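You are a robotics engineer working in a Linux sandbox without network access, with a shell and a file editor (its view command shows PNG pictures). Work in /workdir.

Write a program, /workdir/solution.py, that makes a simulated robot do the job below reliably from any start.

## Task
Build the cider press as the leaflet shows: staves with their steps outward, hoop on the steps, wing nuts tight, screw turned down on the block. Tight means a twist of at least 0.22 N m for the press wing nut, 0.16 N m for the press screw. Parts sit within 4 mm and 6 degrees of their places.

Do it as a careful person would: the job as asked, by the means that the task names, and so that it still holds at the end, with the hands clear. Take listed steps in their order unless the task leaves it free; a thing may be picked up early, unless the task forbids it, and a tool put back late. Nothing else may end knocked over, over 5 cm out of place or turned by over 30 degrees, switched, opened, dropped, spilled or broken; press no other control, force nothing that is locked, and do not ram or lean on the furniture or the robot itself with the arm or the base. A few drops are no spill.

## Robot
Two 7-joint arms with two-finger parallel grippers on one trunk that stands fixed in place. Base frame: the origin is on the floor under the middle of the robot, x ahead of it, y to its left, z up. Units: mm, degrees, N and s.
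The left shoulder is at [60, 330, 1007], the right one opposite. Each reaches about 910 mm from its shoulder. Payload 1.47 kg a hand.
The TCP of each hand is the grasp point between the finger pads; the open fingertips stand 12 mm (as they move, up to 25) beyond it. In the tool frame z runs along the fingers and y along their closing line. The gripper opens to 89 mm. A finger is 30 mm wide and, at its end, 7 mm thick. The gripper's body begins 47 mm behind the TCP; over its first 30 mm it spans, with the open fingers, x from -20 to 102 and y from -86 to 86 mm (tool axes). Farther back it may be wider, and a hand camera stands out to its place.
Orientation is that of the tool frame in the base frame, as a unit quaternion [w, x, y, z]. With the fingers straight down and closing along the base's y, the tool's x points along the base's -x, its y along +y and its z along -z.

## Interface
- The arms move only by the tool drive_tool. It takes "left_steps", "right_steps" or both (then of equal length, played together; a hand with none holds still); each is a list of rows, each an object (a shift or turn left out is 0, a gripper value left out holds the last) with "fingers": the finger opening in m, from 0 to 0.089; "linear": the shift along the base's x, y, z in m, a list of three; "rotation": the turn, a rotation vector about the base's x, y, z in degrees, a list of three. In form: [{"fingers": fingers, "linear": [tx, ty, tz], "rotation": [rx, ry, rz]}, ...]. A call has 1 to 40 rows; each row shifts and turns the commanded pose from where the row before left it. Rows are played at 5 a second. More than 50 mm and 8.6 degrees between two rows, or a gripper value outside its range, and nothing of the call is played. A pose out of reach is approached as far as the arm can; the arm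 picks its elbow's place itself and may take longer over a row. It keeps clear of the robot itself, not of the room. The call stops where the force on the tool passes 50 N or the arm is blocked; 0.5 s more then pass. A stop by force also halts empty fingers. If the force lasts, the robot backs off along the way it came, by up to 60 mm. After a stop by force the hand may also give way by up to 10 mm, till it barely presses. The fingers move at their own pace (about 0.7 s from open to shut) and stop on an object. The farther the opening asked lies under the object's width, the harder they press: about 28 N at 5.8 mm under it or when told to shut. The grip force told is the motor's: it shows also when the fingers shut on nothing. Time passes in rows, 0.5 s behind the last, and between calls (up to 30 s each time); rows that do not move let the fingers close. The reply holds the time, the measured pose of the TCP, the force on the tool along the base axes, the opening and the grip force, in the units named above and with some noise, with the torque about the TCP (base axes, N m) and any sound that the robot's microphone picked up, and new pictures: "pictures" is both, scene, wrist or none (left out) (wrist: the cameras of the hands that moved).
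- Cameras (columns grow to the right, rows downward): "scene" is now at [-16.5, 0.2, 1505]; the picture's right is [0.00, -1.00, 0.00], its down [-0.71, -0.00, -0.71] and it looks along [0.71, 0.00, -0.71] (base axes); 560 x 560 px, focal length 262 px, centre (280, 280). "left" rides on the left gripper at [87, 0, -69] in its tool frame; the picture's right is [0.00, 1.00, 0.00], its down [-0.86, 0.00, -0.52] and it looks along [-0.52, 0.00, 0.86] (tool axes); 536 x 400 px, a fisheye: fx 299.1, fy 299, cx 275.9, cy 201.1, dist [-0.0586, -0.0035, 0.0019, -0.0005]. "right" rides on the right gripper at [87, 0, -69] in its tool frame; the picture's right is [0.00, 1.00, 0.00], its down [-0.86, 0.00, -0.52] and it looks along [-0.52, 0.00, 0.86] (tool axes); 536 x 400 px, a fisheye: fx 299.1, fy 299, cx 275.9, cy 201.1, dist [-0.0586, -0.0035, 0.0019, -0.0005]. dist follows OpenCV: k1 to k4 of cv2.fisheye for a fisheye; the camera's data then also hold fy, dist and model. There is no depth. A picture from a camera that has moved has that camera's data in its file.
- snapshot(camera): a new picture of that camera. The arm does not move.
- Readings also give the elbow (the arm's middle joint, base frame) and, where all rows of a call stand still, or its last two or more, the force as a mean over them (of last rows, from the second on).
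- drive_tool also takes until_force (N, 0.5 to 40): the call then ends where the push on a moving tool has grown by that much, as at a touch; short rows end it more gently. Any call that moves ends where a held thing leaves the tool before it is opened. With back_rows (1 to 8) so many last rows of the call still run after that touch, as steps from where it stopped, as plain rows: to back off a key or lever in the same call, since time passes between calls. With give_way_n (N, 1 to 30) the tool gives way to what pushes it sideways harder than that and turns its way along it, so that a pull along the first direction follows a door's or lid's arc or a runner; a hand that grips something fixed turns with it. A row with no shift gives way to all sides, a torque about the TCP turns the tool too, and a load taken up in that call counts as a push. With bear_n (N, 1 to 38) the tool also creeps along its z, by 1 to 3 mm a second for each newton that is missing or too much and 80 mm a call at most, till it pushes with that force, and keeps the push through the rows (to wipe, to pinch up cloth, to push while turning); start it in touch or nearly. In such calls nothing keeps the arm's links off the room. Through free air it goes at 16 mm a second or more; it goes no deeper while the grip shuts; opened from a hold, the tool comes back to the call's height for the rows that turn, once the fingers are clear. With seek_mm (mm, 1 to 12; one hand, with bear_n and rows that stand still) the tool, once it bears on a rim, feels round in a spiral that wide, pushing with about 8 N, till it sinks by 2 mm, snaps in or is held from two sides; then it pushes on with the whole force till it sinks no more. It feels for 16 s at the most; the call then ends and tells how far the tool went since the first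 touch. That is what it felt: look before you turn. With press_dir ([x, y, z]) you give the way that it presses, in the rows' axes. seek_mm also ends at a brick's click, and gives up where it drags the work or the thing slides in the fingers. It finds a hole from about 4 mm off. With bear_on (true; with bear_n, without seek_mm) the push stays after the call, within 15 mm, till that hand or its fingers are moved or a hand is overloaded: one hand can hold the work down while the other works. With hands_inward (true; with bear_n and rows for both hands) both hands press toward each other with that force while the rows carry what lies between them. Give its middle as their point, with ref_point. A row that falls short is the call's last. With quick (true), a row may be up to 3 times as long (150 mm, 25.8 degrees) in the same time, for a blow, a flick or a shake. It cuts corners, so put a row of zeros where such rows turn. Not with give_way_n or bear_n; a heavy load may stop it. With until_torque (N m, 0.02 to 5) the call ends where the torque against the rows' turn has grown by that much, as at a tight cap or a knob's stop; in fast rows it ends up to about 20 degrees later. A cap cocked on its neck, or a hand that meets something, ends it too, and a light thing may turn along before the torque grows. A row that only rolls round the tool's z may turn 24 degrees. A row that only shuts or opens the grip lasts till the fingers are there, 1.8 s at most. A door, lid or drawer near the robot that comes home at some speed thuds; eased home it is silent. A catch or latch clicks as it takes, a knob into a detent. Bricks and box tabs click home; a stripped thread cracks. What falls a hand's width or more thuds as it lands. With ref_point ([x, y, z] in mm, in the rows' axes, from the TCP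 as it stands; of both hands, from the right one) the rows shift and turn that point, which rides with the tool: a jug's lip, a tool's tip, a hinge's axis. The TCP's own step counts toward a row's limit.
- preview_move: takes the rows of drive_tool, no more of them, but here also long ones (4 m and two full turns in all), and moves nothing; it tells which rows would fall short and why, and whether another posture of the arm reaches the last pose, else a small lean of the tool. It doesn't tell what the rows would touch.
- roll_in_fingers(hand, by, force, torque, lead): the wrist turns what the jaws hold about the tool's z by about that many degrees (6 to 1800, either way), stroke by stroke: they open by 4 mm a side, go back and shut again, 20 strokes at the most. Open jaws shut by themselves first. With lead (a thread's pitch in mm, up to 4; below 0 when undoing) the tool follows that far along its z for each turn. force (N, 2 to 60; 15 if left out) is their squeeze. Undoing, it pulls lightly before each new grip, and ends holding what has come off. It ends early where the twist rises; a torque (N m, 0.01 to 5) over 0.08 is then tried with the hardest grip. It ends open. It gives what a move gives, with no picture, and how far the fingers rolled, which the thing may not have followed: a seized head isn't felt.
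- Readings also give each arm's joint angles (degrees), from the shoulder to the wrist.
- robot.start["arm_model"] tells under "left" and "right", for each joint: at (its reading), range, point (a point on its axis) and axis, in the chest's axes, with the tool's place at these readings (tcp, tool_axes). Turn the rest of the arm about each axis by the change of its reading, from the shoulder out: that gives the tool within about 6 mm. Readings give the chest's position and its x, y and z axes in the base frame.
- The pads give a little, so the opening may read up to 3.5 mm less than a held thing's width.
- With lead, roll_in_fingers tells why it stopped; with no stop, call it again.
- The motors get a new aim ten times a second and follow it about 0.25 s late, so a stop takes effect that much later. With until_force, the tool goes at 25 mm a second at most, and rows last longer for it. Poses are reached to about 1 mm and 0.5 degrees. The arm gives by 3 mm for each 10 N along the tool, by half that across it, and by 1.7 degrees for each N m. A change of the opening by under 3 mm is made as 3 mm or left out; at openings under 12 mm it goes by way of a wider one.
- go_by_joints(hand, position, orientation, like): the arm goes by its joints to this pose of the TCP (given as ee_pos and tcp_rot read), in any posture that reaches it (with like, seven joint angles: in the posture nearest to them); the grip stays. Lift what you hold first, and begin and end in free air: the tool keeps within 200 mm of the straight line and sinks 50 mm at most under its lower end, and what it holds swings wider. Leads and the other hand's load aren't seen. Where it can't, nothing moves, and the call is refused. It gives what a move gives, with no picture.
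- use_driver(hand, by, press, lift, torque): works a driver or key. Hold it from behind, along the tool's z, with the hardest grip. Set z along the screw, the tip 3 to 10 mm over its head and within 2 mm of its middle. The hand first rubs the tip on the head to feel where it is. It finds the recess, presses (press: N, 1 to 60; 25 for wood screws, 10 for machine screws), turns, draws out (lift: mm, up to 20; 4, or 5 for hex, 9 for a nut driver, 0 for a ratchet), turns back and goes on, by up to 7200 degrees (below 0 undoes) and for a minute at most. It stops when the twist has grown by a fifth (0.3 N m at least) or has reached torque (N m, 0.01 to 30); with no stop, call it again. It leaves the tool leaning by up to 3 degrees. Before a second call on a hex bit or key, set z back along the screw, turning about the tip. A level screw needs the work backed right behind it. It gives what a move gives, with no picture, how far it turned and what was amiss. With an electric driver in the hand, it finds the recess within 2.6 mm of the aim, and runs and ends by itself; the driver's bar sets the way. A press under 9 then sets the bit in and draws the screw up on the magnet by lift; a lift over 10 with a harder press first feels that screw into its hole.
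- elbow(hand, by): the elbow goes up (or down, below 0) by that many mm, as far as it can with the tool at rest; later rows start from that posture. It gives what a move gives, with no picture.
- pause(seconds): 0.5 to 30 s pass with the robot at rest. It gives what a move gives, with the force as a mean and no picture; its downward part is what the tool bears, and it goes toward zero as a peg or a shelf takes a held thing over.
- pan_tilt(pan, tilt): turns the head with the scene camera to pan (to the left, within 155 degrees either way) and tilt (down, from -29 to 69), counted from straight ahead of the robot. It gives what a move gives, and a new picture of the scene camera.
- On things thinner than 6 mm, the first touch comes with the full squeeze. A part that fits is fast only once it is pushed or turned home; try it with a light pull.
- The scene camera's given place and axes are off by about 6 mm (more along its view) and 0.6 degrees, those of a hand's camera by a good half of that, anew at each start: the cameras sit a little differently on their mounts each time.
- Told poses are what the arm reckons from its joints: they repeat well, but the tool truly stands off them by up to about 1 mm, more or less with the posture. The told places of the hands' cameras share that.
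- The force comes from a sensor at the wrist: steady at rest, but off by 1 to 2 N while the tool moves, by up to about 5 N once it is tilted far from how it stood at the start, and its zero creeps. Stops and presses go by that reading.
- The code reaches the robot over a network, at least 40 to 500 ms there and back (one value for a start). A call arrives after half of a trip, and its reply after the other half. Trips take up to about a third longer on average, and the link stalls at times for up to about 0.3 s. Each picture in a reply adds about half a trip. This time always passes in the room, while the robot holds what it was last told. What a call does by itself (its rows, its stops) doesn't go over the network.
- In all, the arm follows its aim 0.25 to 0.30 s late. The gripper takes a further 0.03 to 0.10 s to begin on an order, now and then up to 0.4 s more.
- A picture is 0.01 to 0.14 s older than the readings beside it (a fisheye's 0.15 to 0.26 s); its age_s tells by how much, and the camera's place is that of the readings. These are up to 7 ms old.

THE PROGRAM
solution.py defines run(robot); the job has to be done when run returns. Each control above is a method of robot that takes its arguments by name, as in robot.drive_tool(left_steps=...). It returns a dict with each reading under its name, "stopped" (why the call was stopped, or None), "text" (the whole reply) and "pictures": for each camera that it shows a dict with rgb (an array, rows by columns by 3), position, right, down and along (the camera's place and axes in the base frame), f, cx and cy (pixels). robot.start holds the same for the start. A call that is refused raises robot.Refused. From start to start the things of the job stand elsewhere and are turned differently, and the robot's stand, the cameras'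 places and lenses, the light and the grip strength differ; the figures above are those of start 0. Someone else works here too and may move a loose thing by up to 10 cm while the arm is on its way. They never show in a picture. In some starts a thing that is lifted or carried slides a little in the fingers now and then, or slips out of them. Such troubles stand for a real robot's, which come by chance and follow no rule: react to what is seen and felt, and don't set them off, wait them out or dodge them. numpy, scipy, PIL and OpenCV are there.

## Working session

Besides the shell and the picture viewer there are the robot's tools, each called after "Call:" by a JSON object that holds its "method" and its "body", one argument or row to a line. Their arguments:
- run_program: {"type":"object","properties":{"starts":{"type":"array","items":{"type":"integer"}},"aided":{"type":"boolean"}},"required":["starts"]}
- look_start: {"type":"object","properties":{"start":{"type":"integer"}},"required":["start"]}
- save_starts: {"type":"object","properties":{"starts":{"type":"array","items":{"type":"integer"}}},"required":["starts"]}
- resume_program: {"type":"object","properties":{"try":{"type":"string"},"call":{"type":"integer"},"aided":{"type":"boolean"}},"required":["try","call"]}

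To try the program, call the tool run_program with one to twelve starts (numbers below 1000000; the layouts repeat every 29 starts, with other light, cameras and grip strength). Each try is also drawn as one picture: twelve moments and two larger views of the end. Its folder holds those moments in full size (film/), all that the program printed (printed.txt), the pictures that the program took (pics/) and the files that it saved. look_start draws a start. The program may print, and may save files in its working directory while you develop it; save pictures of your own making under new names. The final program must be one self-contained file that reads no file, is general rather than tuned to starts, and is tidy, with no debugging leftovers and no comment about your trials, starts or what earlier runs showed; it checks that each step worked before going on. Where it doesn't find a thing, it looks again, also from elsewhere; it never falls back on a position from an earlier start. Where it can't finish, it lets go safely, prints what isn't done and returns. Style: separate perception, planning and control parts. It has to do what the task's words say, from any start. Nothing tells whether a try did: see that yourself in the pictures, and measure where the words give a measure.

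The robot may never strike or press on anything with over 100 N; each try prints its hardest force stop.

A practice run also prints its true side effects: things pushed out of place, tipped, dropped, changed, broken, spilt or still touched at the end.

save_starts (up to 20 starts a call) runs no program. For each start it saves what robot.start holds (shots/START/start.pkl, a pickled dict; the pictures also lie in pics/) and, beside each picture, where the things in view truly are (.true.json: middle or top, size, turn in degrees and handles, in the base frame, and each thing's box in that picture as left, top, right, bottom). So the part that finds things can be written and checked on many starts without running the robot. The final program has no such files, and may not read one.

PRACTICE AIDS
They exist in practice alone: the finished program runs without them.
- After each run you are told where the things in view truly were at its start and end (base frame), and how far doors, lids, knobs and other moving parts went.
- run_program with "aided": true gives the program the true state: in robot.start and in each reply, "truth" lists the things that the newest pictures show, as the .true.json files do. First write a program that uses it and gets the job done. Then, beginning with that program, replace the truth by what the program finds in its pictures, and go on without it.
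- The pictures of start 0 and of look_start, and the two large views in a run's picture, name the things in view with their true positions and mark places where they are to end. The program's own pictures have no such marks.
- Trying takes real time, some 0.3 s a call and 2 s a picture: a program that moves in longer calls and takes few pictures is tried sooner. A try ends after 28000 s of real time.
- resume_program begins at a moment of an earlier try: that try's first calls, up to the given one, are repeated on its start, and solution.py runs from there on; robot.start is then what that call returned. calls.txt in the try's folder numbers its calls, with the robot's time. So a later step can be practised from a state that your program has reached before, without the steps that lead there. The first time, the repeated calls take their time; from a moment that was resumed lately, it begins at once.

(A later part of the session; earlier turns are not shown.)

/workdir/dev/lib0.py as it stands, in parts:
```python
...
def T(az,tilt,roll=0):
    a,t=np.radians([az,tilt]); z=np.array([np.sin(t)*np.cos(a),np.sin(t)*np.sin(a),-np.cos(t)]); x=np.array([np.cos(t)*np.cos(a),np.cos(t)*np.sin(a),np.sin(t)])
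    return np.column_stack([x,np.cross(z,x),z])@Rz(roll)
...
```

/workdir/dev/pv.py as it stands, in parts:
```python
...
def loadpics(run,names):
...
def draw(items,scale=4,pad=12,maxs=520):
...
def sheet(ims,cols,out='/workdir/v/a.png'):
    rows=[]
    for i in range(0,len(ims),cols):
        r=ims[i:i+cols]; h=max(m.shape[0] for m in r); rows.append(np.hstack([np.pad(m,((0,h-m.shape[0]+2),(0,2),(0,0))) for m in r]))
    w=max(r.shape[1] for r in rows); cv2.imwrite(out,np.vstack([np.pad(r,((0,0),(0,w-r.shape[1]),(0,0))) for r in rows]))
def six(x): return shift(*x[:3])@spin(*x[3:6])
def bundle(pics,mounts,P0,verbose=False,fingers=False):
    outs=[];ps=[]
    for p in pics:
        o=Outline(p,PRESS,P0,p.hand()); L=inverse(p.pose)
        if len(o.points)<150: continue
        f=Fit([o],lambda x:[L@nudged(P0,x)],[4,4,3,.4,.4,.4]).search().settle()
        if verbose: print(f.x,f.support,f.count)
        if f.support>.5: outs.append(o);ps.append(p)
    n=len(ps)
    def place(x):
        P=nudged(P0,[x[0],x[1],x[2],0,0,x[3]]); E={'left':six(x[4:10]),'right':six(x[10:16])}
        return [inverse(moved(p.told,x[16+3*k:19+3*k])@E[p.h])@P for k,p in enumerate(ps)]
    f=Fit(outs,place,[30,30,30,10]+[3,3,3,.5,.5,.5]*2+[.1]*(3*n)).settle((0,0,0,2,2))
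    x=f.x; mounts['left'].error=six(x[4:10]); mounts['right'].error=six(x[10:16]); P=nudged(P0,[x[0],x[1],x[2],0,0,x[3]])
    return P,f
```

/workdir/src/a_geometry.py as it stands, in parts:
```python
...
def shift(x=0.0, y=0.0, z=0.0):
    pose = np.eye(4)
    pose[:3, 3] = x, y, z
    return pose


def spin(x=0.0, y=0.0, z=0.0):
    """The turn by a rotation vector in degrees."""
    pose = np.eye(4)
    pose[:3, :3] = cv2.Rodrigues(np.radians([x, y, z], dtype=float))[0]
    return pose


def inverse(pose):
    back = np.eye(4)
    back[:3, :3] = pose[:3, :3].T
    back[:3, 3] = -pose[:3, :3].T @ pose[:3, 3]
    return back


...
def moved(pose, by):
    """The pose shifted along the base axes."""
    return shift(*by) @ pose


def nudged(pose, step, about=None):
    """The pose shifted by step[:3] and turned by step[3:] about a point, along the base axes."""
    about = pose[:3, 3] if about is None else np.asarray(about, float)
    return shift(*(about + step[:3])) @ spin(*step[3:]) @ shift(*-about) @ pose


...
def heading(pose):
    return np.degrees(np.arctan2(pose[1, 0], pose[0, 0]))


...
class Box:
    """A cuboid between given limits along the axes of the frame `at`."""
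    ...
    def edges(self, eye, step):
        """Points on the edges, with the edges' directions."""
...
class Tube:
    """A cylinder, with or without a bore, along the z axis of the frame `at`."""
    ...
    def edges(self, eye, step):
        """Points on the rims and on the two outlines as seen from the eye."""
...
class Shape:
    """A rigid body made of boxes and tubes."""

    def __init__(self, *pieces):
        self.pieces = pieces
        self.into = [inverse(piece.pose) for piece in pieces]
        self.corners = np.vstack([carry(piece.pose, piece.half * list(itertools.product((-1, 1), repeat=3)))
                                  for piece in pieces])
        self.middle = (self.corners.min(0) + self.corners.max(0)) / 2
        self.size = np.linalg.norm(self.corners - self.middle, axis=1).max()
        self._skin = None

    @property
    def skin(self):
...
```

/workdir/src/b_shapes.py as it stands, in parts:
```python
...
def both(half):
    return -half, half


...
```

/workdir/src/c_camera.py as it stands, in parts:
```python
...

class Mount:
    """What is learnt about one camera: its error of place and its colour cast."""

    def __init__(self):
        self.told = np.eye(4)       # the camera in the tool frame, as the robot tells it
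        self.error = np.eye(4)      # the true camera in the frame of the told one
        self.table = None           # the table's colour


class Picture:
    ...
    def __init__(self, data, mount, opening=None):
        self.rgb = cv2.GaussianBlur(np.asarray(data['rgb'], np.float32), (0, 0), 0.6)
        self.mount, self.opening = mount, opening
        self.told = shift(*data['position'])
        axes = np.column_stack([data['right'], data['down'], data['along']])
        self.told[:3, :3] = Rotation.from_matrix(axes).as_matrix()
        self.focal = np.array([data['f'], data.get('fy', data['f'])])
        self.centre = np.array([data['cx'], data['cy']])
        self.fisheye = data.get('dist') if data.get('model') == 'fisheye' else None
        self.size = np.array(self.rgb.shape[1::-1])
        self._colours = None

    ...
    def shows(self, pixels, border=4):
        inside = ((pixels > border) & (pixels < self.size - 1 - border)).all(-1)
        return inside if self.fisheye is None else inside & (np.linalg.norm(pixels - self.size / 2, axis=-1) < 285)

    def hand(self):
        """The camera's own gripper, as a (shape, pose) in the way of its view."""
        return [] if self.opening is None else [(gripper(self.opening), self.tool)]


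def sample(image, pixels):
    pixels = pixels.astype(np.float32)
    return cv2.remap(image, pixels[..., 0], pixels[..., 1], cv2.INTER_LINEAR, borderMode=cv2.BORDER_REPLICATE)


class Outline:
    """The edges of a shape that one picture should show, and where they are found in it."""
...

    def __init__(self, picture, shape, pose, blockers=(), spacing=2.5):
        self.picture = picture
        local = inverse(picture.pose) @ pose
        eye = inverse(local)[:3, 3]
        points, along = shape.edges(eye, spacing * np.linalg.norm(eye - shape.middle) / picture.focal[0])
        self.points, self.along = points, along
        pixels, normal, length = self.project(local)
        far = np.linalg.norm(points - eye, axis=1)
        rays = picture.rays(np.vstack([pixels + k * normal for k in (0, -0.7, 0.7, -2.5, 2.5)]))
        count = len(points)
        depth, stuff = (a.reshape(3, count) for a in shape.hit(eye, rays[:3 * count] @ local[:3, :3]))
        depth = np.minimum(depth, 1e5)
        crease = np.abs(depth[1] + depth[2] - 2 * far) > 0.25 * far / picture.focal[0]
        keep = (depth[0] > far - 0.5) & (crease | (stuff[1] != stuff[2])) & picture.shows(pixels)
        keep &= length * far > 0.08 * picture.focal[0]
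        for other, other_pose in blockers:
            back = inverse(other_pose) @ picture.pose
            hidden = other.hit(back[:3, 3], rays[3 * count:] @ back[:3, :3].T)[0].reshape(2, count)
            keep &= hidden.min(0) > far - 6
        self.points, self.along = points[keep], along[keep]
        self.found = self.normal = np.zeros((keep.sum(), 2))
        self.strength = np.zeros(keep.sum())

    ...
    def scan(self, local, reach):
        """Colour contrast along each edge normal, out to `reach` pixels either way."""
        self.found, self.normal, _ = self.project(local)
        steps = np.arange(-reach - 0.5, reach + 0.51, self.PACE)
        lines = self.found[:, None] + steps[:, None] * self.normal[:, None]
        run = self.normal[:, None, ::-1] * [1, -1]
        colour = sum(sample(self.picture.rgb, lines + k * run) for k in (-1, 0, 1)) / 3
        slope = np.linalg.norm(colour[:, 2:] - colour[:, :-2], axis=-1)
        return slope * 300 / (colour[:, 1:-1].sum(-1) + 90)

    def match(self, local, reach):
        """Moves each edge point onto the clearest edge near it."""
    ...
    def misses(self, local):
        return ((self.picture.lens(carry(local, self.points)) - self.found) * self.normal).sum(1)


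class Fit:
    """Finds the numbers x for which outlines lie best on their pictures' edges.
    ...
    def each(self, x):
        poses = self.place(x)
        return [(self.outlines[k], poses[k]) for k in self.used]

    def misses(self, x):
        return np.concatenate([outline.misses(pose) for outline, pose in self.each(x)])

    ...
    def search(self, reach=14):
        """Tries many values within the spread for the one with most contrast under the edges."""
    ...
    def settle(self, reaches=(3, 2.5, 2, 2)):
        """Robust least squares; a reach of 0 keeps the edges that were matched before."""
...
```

View /workdir/v/a.png

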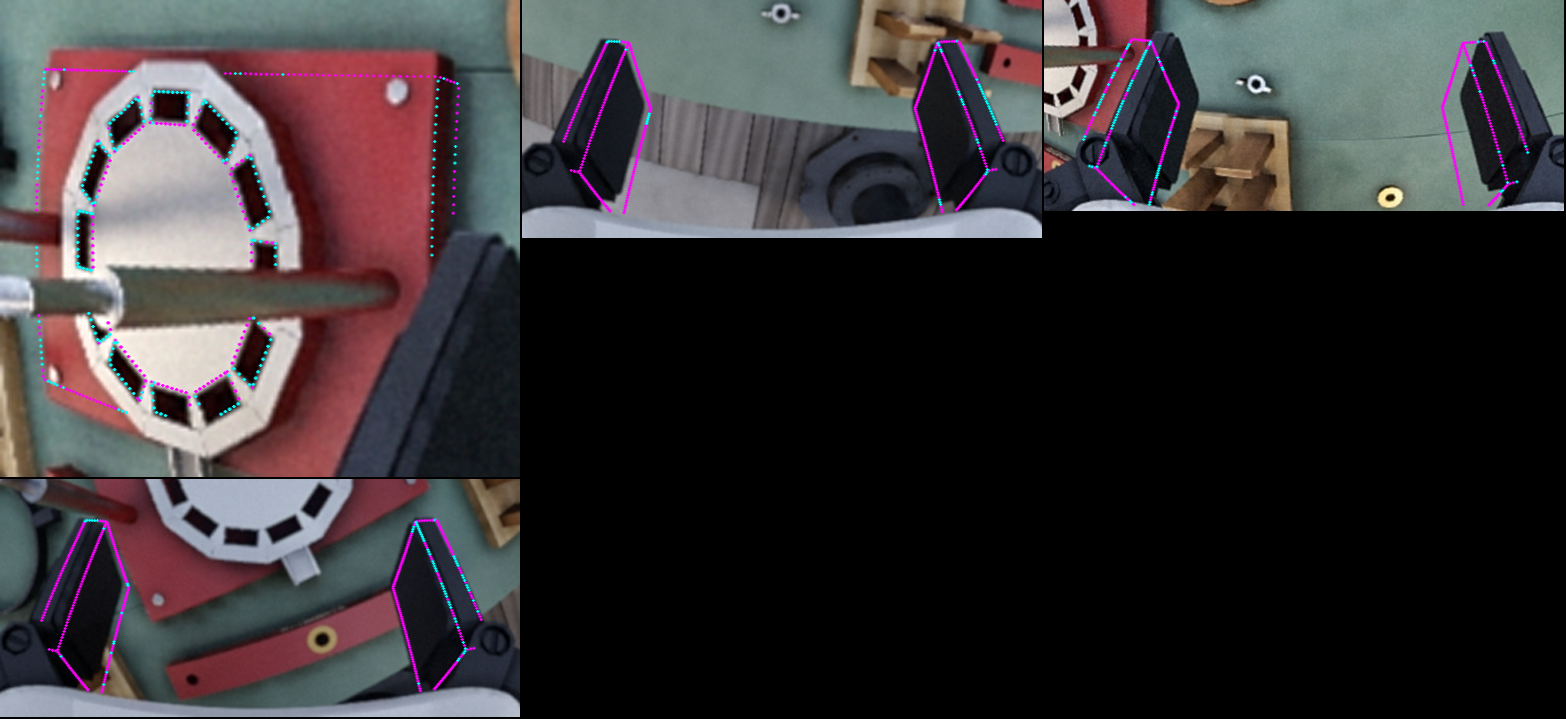

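```bash
cd /workdir && python3 - <<'EOF'
s=open('src/c_camera.py').read()
s=s.replace("""        return slope * 300 / (colour[:, 1:-1].sum(-1) + 90)
""","""        return slope * 300 / (colour.sum(-1).mean(1, keepdims=True) + 90)
""")
s=s.replace("""        self.points, self.along = points[keep], along[keep]
""","""        self.keep = keep
        self.points, self.along = points[keep], along[keep]
""")
open('src/c_camera.py','w').write(s)
EOF
cat >> dev/pv.py <<'EOF'
def dimfit(make,prm,groups,free=(3,3,.01,.01,.01,3),it=5,show=True,reach=(4,3,2.5,2,2,2,2),jit=.4,sd=3.):
    """groups: list of [pose, pictures, blockers]; fits shape numbers prm (dict) and poses"""
    keys=list(prm); v=np.array([prm[k] for k in keys],float); nk=len(keys); mk=lambda v: make(**dict(zip(keys,v)))
    npic=sum(len(g[1]) for g in groups); J=np.zeros((npic,3))
    for r in reach[:it]:
        S=mk(v); dS=[mk(v+1e-3*u) for u in np.eye(nk)]; A=[];b=[];w=[];items=[];k=0
        for gi,g in enumerate(groups):
            for p in g[1]:
                P=moved(g[0],J[k]); o=Outline(p,S,P,p.hand()+list(g[2]),spacing=2.0137); L=inverse(p.pose)@P
                if len(o.points)>3:
                    o.match(L,r); m=o.misses(L); eye=inverse(L)[:3,3]; step=2.0137*np.linalg.norm(eye-S.middle)/p.focal[0]; M=np.zeros((len(m),nk+6*len(groups)+3*npic)); pts=o.points
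                    for j,s in enumerate(dS):
                        q=s.edges(eye,step)[0]
                        if len(q)==len(o.keep) and np.abs(q[o.keep]-pts).max()<.1: o.points=q[o.keep]; M[:,j]=(o.misses(L)-m)/1e-3
                    o.points=pts
                    for j in range(6): M[:,nk+6*gi+j]=(o.misses(inverse(p.pose)@nudged(P,1e-3*np.eye(6)[j]))-m)/1e-3
                    M[:,nk+6*len(groups)+3*k:][:,:3]=M[:,nk+6*gi:][:,:3]
                    A.append(M);b.append(m);w.append(o.strength);items.append((o,L))
                k+=1
        A=np.vstack(A);b=np.concatenate(b);w=np.concatenate(w); pr=np.r_[[sd]*nk,list(free)*len(groups),[jit/3]*(3*npic)]**-2.; d=np.zeros(A.shape[1]); x0=np.r_[np.zeros(nk+6*len(groups)),J.ravel()]
        for sc in (2,1,.6,.6):
            ww=w/(1+((b+A@d)/sc)**2); N=A.T@(A*ww[:,None])+np.diag(pr); d=-np.linalg.solve(N,A.T@(ww*b)+pr*x0)
        v=v+d[:nk]; J+=d[nk+6*len(groups):].reshape(-1,3)
        for gi,g in enumerate(groups): g[0]=nudged(g[0],d[nk+6*gi:][:6])
    e=np.sqrt(np.diag(np.linalg.inv(N)))
    print(', '.join(f'{k}={a:.2f}({b_:.2f})' for k,a,b_ in zip(keys,v,e)),'support',np.mean(w*(np.abs(b)<.9)).round(2))
    return dict(zip(keys,v)),items
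EOF
cat > dev/t2.py <<'EOF'
exec(open('/workdir/dev/pv.py').read())
def mkpress(ri=62.5,ro=77.5,hw=14.5,plate=None):
    return Shape(Box(both(90), both(150), (0, 20), None),Tube(92, (20, TRAY - 0.1), None),
    *[Box((ri, ro), both(hw), (TRAY - 0.2, TRAY), 'dark', spin(z=a)) for a in range(0, 360, 30)],
    *[Tube(r, z, None, at=shift(y=side * POST_SPAN)) for side in (-1, 1) for r, z in ((8.5, (20, SHOULDER)), (5, (SHOULDER, POST_TOP)))])
PRESS=mkpress(); G=[]
for s in (0,2,3,4,5,6,7,8):
    pics,m=loadpics(f'015_start{s}',[h+str(i) for h in 'lr' for i in range(6)]); t=time.time()
    P,f=bundle(pics.values(),m,shift(745,10,740),s==0)
    print(s,P[:3,3],round(heading(P),2),f.x[4:10],f.x[10:16],round(f.support,2),f.count,'jit',f.x[16:].std().round(2),round(time.time()-t,1))
    G.append([P,[pics[k] for k in ('l2','l3','l4','r2','r3','r4')],[]])
prm,items=dimfit(mkpress,dict(ri=62.5,ro=77.5,hw=14.5),G[:3],it=3)
pics,m=loadpics('014_start1',['a2']); p=pics['a2']; P=shift(745,10,740); o=Outline(p,mkpress(**prm),P,p.hand()); L=inverse(p.pose)
f=Fit([o],lambda x:[L@nudged(P,x)],[4,4,3,.4,.4,.4]).search().settle(); print(f.x,f.support)
sheet([draw([e],pad=20,scale=5,maxs=800) for e in [items[1]]+f.each(f.x)],2)
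EOF
python3 dev/t2.py
```

```text
[ 4.78  1.34 -0.42  0.12  0.08  0.07] 0.9308176 318
[ 4.14  1.    0.65  0.12 -0.07  0.3 ] 0.95482063 517
[ 2.44  1.98 -2.04 -0.26 -0.03  0.19] 0.920045 888
[ 2.19 -0.03 -2.03 -0.07  0.16  0.21] 0.9785714 980
[ 2.03 -1.54 -1.53 -0.16  0.2   0.15] 0.9461929 985
[ 2.86  1.08 -2.29 -0.08  0.21  0.26] 0.95238096 840
[-4.86  0.94  0.34 -0.1   0.32  0.04] 0.9744681 470
[-5.19 -0.77  1.16 -0.17  0.31  0.03] 0.969112 518
[-4.06 -0.16  0.47 -0.05  0.24  0.11] 0.98373985 984
[-4.41 -2.57  1.62 -0.17  0.23  0.08] 0.9857434 982
[-4.51 -4.21  0.5  -0.31  0.15  0.14] 0.98089886 890
[-4.06 -1.53  0.33 -0.27  0.28  0.23] 0.98456055 842
0 [744.15   8.53 739.46] -0.11 [ 4.79  1.31 -1.7  -0.11 -0.34  0.52] [ 1.79  0.18  2.73  0.48 -0.14  0.21] 0.94 9214 jit 0.17 0.9
2 [745.01   9.01 737.44] -0.07 [ 0.42  1.13 -0.52  0.12  0.03  0.12] [-0.69  1.76 -5.74 -0.02  0.1  -0.07] 0.93 9216 jit 0.32 0.9
3 [744.9    9.68 738.18] 0.03 [ 4.63  2.   -4.54  0.42 -0.11  0.14] [ 1.66  2.23 -1.46 -0.1   0.27  0.29] 0.94 9179 jit 0.13 0.9
4 [743.11   9.96 739.91] 0.08 [ 2.05  5.42 -2.26 -0.23 -0.2  -0.17] [-1.96  2.28  3.62  0.16  0.3   0.09] 0.98 9204 jit 0.19 0.9
5 [745.33   9.12 741.14] 0.04 [ 2.59 -1.11 -6.66  0.06  0.09  0.04] [-0.92  2.2   3.56 -0.08 -0.13 -0.18] 0.97 9229 jit 0.21 0.9
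6 [743.43   7.35 737.78] -0.09 [ 4.68  4.63 -0.34  0.1  -0.5   0.23] [ 3.39  1.23  2.54  0.17 -0.33 -0.27] 0.92 9165 jit 0.36 0.9
7 [744.92   8.99 737.6 ] -0.13 [-1.86  0.3   7.41 -0.36  0.22 -0.19] [-3.35  3.13 -5.62  0.06  0.1   0.16] 0.97 9239 jit 0.25 0.9
8 [744.36   9.43 738.98] 0.03 [ 1.1   1.74 -2.05  0.28 -0.26 -0.17] [-0.65  3.75  2.83  0.04 -0.06  0.26] 0.91 9222 jit 0.14 0.9
ri=63.13(0.02), ro=77.16(0.02), hw=14.02(0.02) support 0.99
[-0.05 -1.03 -1.74 -0.15 -0.07  0.57] 0.8810323
```

View /workdir/v/a.png

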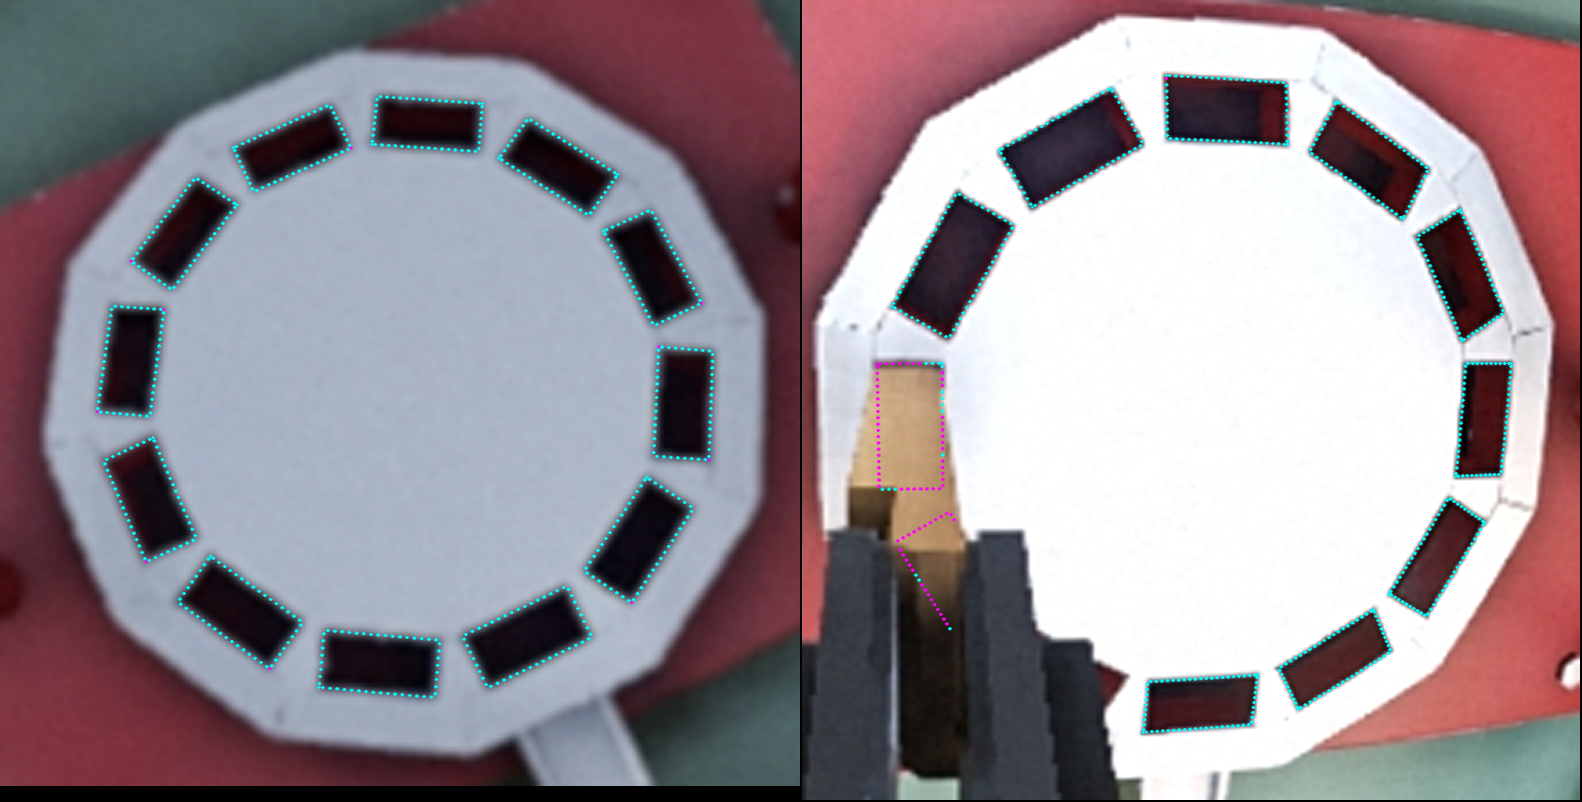

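```bash
cd /workdir && python3 - <<'EOF'
from PIL import Image
import numpy as np
ims=[]
for f,box in (('runs/015_start5/l1.png',(60,230,200,400)),('runs/015_start5/l1.png',(330,230,470,400)),('runs/014_start1/a0.png',(190,220,370,400))):
    m=Image.open(f).convert('RGB').crop(box); a=(np.asarray(m)/255.)**.55*255; m=Image.fromarray(a.astype('uint8')); ims.append(m.resize((m.width*4,m.height*4),Image.BICUBIC))
W=Image.new('RGB',(sum(m.width for m in ims),720)); x=0
for m in ims: W.paste(m,(x,0)); x+=m.width
W.save('v/a.png')
EOF
```

```text
(no output)
```

View /workdir/v/a.png

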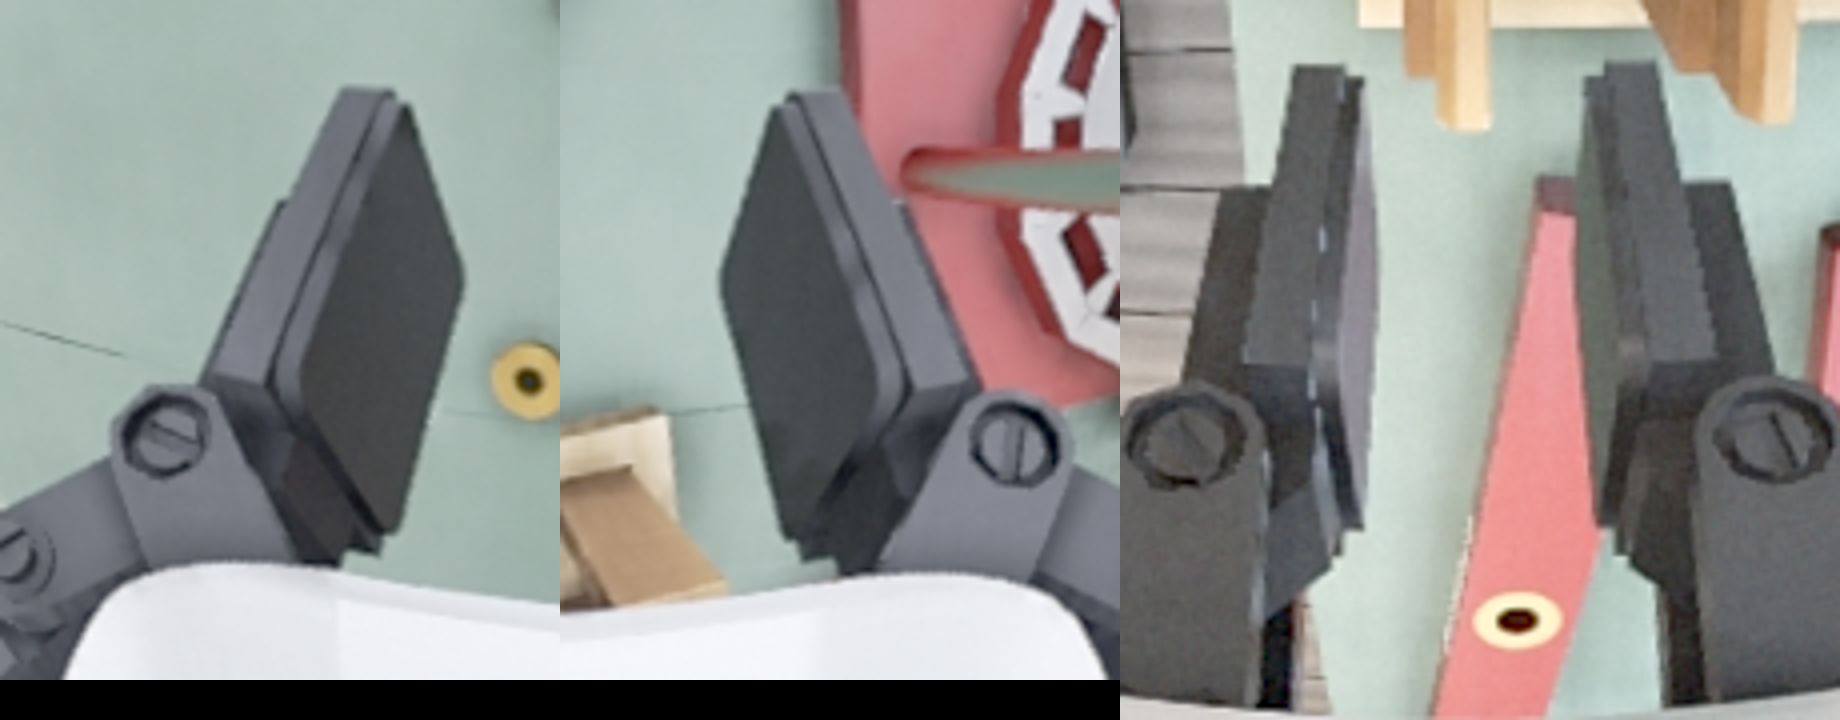

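```bash
cd /workdir && python3 - <<'EOF'
s=open('src/c_camera.py').read()
s=s.replace("def __init__(self, picture, shape, pose, blockers=(), spacing=2.5):","def __init__(self, picture, shape, pose, blockers=(), spacing=2.5):")
s=s.replace("""        keep = (depth[0] > far - 0.5) & (crease | (stuff[1] != stuff[2])) & picture.shows(pixels)
""","""        crease = depth[1:].max(0) == 1e5 if shape.plain else crease | (stuff[1] != stuff[2])
        keep = (depth[0] > far - 0.5) & crease & picture.shows(pixels)
""")
s=s.replace("""        self.rgb = cv2.GaussianBlur(np.asarray(data['rgb'], np.float32), (0, 0), 0.6)
""","""        light = (np.asarray(data['rgb'], np.float32) / 255) ** GAMMA
        self.light = cv2.GaussianBlur(light, (0, 0), 0.6)
        self.rgb = cv2.GaussianBlur(np.asarray(data['rgb'], np.float32), (0, 0), 0.6)
""")
s=s.replace("class Mount:","GAMMA = 2.0\n\n\nclass Mount:")
s=s.replace("""        colour = sum(sample(self.picture.rgb, lines + k * run) for k in (-1, 0, 1)) / 3
        slope = np.linalg.norm(colour[:, 2:] - colour[:, :-2], axis=-1)
        return slope * 300 / (colour.sum(-1).mean(1, keepdims=True) + 90)
""","""        light = sum(sample(self.picture.light, lines + k * run) for k in (-1, 0, 1)) / 3
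        slope = np.linalg.norm(light[:, 2:] - light[:, :-2], axis=-1)
        return slope * 100 / GAMMA / (light.mean((1, 2))[:, None] + 0.15 ** GAMMA * 2)
""")
open('src/c_camera.py','w').write(s)
s=open('src/a_geometry.py').read()
s=s.replace('''    """A rigid body made of boxes and tubes."""

    def __init__(self, *pieces):
        self.pieces = pieces
''','''    """A rigid body made of boxes and tubes. Of a plain one a camera sees only the outline."""

    def __init__(self, *pieces, plain=False):
        self.pieces, self.plain = pieces, plain
''')
open('src/a_geometry.py','w').write(s)
s=open('dev/pv.py').read()
s=s.replace("[30,30,30,10]+","[30,30,ZSD,10]+").replace("def six(x)","ZSD=30\ndef six(x)")
open('dev/pv.py','w').write(s)
EOF
cat > dev/t2.py <<'EOF'
exec(open('/workdir/dev/pv.py').read())
import copy
def mkpress(ri=62.6,ro=77.4,hw=14.4,plate=None):
    return Shape(Box(both(90), both(150), (0, 20), None),Tube(92, (20, TRAY - 0.1), None),
    *[Box((ri, ro), both(hw), (TRAY - 0.2, TRAY), 'dark', spin(z=a)) for a in range(0, 360, 30)],
    *[Tube(r, z, None, at=shift(y=side * POST_SPAN)) for side in (-1, 1) for r, z in ((8.5, (20, SHOULDER)), (5, (SHOULDER, POST_TOP)))])
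def mkf(a=16,b=15,g=0,t=6.2,tip=12.1,c=1,L=36):
    gap=88.8/2; P=[]
    for s in(-1,1): P+=[Box(both(a),(s*(gap+2),s*(gap+t)),(tip-15,tip),'dark'),Box(both(a),(s*(gap+2),s*(gap+t)),(tip-38,tip-15),None),Box(both(b),(s*(gap+g),s*(gap+2)),(tip-L,tip-c),'dark'),Box(both(8),(s*(gap+2),s*(gap+14)),(tip-60,tip-16),None)]
    return Shape(*P,Box(both(20),both(90),(-90,-26),None),plain=True)
for GAMMA in (1.,2.2):
  PRESS=mkpress(); G=[];F=[]; ZSD=.05
  for s in (0,2,3,4,5,6,7,8):
    pics,m=loadpics(f'015_start{s}',[h+str(i) for h in 'lr' for i in range(6)]); t=time.time()
    P,f=bundle(pics.values(),m,shift(745,10,740))
    print(s,P[:3,3],round(heading(P),2),f.x[4:10],f.x[10:16],round(f.support,2),f.count,'jit',f.x[16:].std().round(2))
    G.append([P,[pics[k] for k in ('l2','l3','l4','r2','r3','r4')],[]])
    for h in 'lr':
        ps=[copy.copy(pics[h+k]) for k in '013']
        for p in ps: p.told=p.mount.told; p.opening=None
        o=[Outline(p,mkf(),np.eye(4)) for p in ps]; f=Fit(o,lambda x:[inverse(p.pose)@shift(*x) for p in ps],[1.5]*3).search().settle()
        F.append([shift(*f.x),ps,[]])
  for g in G[:4]: prm,items=dimfit(mkpress,dict(ri=62.5,ro=77.5,hw=14.5),[g],it=2)
  prm,items=dimfit(mkf,dict(a=16,b=15,g=0,t=6.2,tip=12.1,c=1),F,free=(1,1,1,.01,.01,.01),it=5,jit=.01,sd=.7)
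  X=np.array([g[0][:3,3] for g in F]); print(X.mean(0),X.std(0),X[::2].mean(0),X[1::2].mean(0))
sheet([draw([e],pad=20,scale=5,maxs=800) for e in items[1:14:4]],2)
EOF
python3 dev/t2.py
```

```text
0 [744.18   8.55 739.99] -0.11 [ 4.47  1.17 -1.96 -0.11 -0.3   0.53] [ 1.94 -0.16  2.39  0.46 -0.16  0.2 ] 0.96 9074 jit 0.18
2 [745.12   8.94 739.93] -0.07 [-0.08 -0.06 -2.53  0.06  0.11  0.14] [-0.1   0.32 -7.67 -0.11  0.02 -0.11] 0.95 9125 jit 0.35
3 [744.98   9.68 739.95] 0.02 [ 4.21  1.02 -5.94  0.36 -0.05  0.17] [ 2.04  1.19 -2.79 -0.17  0.21  0.25] 0.96 9084 jit 0.15
4 [743.11   9.95 740.  ] 0.08 [ 1.99  5.31 -2.27 -0.24 -0.19 -0.17] [-1.92  2.26  3.6   0.16  0.29  0.09] 0.98 9104 jit 0.2
5 [745.23   9.13 740.04] 0.03 [ 2.7  -0.52 -5.6   0.09  0.08  0.02] [-1.04  2.89  4.61 -0.03 -0.12 -0.16] 0.98 9134 jit 0.23
6 [743.59   7.37 739.94] -0.11 [ 4.14  3.42 -2.11  0.02 -0.43  0.26] [ 3.78 -0.01  0.81  0.11 -0.39 -0.28] 0.93 9067 jit 0.37
7 [745.08   8.97 739.92] -0.12 [-2.31 -0.9   5.5  -0.42  0.28 -0.16] [-2.88  1.91 -7.56 -0.    0.04  0.11] 0.98 9095 jit 0.28
8 [744.4    9.41 739.98] 0.02 [ 0.78  1.17 -2.74  0.24 -0.21 -0.15] [-0.29  3.22  2.21  0.   -0.11  0.24] 0.95 9079 jit 0.15
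ri=63.09(0.03), ro=77.10(0.03), hw=14.00(0.03) support 0.99
ri=63.01(0.03), ro=77.15(0.03), hw=14.07(0.03) support 0.99
ri=63.13(0.03), ro=77.02(0.03), hw=13.95(0.03) support 0.99
ri=62.84(0.03), ro=77.18(0.03), hw=14.12(0.03) support 0.99
a=15.27(0.21), b=14.40(0.05), g=-0.40(0.11), t=6.68(0.08), tip=11.81(0.24), c=1.42(0.20) support 0.8
[ 1.08  0.97 -1.51] [0.72 0.86 0.83] [ 0.86  1.15 -1.12] [ 1.3  0.8 -1.9]
0 [744.19   8.72 740.  ] -0.14 [ 3.96  0.68 -1.48 -0.19 -0.24  0.54] [ 2.09 -0.07  2.75  0.49 -0.21  0.2 ] 0.99 9074 jit 0.21
2 [744.96   8.8  739.94] -0.05 [-0.27  0.22 -2.22  0.09  0.16  0.14] [ 0.22  0.29 -7.17 -0.14 -0.03 -0.12] 0.97 9125 jit 0.36
3 [744.91   9.77 739.95] 0.02 [ 3.66  0.92 -5.46  0.34  0.03  0.18] [ 2.37  1.31 -2.14 -0.15  0.14  0.25] 0.99 9084 jit 0.18
4 [743.07   9.92 740.01] 0.06 [ 1.73  5.28 -2.01 -0.24 -0.14 -0.16] [-1.78  2.05  3.84  0.12  0.27  0.1 ] 0.99 9104 jit 0.19
5 [745.14   9.18 740.05] 0.03 [ 2.54 -0.76 -5.32  0.04  0.11  0.03] [-0.99  2.85  4.81 -0.04 -0.15 -0.18] 0.99 9134 jit 0.23
6 [743.66   7.4  739.94] -0.14 [ 3.73  3.21 -1.73 -0.   -0.38  0.27] [ 4.03 -0.18  1.07  0.1  -0.43 -0.29] 0.94 9067 jit 0.38
7 [745.03   8.95 739.93] -0.11 [-2.6  -0.99  5.8  -0.44  0.33 -0.16] [-2.67  1.83 -7.28 -0.02  0.    0.12] 0.99 9095 jit 0.27
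8 [744.27   9.28 739.99] 0.03 [ 0.59  0.71 -2.37  0.16 -0.16 -0.15] [ 0.07  3.19  2.76 -0.02 -0.17  0.23] 0.99 9079 jit 0.2
ri=62.34(0.03), ro=77.66(0.03), hw=14.61(0.03) support 0.99
ri=62.36(0.03), ro=77.64(0.03), hw=14.61(0.03) support 0.99
ri=62.31(0.03), ro=77.61(0.03), hw=14.59(0.03) support 0.99
ri=62.31(0.03), ro=77.60(0.03), hw=14.57(0.03) support 0.99
a=15.89(0.21), b=14.40(0.05), g=-0.74(0.10), t=6.02(0.07), tip=11.75(0.24), c=1.97(0.20) support 0.78
[ 1.35  0.93 -0.87] [0.67 0.83 0.85] [ 1.2   0.94 -0.48] [ 1.5   0.92 -1.25]
```

View /workdir/v/a.png

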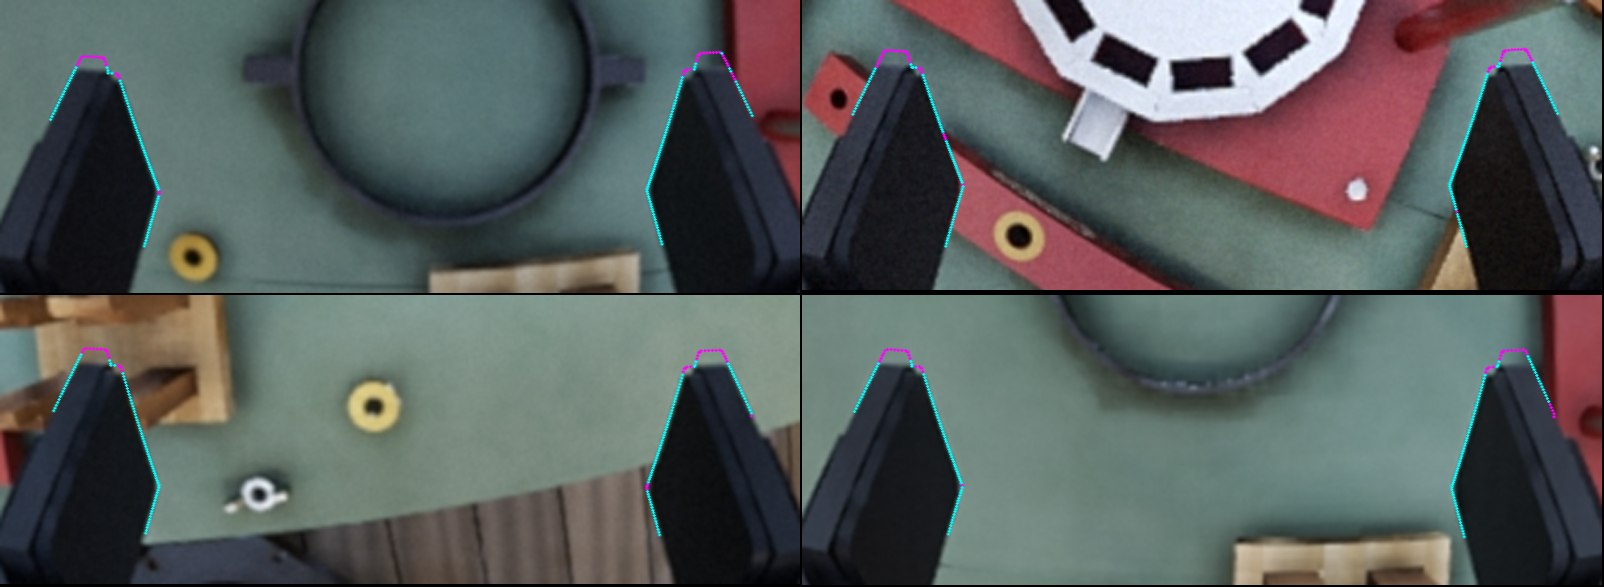

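```bash
cd /workdir && sed -i 's/^GAMMA = 2.0/GAMMA = 2.2/' src/c_camera.py && cat > dev/t2.py <<'EOF'
exec(open('/workdir/dev/pv.py').read())
import copy
def mkpress(ri=62.35,ro=77.65,hw=14.6,px=None,py=150,pz=20):
    return Shape(Box(both(px or 90), both(py), (0, pz), 'red' if px else None),Tube(92, (20, TRAY - 0.1), None),
    *[Box((ri, ro), both(hw), (TRAY - 0.2, TRAY), 'dark', spin(z=a)) for a in range(0, 360, 30)],
    *[Tube(r, z, None, at=shift(y=side * POST_SPAN)) for side in (-1, 1) for r, z in ((8.5, (20, SHOULDER)), (5, (SHOULDER, POST_TOP)))])
def mkf(b=15,t=7.5,e=10.5,c=10.4,L=36):
    gap=88.8/2; P=[]; a=15;tip=12.1
    for s in(-1,1): P+=[Box(both(a),(s*(gap+2),s*(gap+t)),(tip-15,e),'dark'),Box(both(a),(s*(gap+2),s*(gap+t)),(tip-38,tip-15),None),Box((-b,13),(s*(gap),s*(gap+2)),(tip-L,c),'dark'),Box(both(8),(s*(gap+2),s*(gap+14)),(tip-60,tip-16),None)]
    return Shape(*P,Box(both(20),both(90),(-90,-26),None),plain=True)
PRESS=mkpress(); G=[];F=[]; ZSD=.05; ALL={}
for s in (0,2,3,4,5,6,7,8):
    pics,m=loadpics(f'015_start{s}',[h+str(i) for h in 'lr' for i in range(6)]); t=time.time()
    P,f=bundle(pics.values(),m,shift(745,10,740))
    G.append([P,[pics[k] for k in ('l2','l3','l4','r2','r3','r4')],[]])
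    for h in 'lr':
        ps=[copy.copy(pics[h+k]) for k in '013']
        for p in ps: p.told=p.mount.told; p.opening=None
        o=[Outline(p,mkf(),np.eye(4)) for p in ps]; f=Fit(o,lambda x:[inverse(p.pose)@shift(*x) for p in ps],[1.5]*3).search().settle()
        F.append([shift(*f.x),ps,[]])
prm,items=dimfit(mkf,dict(t=7.5,e=10.5,c=10.4),F,free=(1,1,1,.01,.01,.01),it=5,jit=.01,sd=.7)
X=np.array([g[0][:3,3] for g in F]); print(X.mean(0),X.std(0),X[::2].mean(0),X[1::2].mean(0)); print(X.T)
prm,it2=dimfit(mkpress,dict(px=104,py=150,pz=20),G[:3],it=6,reach=(9,6,4,3,2,2))
sheet([draw([e],pad=20,scale=5,maxs=700) for e in items[1:6:4]+it2[:2]],2)
EOF
python3 dev/t2.py
```

```text
t=7.54(0.02), e=10.45(0.16), c=10.92(0.16) support 0.9
[ 0.24  0.94 -0.78] [0.63 0.81 0.86] [ 0.08  1.01 -0.38] [ 0.4   0.86 -1.17]
[[ 0.82 -0.49  1.09  1.54 -0.4   0.57 -0.88  0.12 -0.2   0.35  0.28 -0.24  0.28  1.02 -0.32  0.29]
 [ 1.34  1.68  1.38  0.24  0.57  0.47 -0.45 -0.37  0.59  0.57  2.36  2.52  0.85  0.76  1.46  1.04]
 [-0.18 -1.36 -0.11 -1.33 -0.59 -0.18 -2.06 -1.13  0.   -0.87  0.02 -3.07  0.45 -0.55 -0.57 -0.9 ]]
px=99.09(0.03), py=144.10(0.04), pz=19.21(0.07) support 0.95
```

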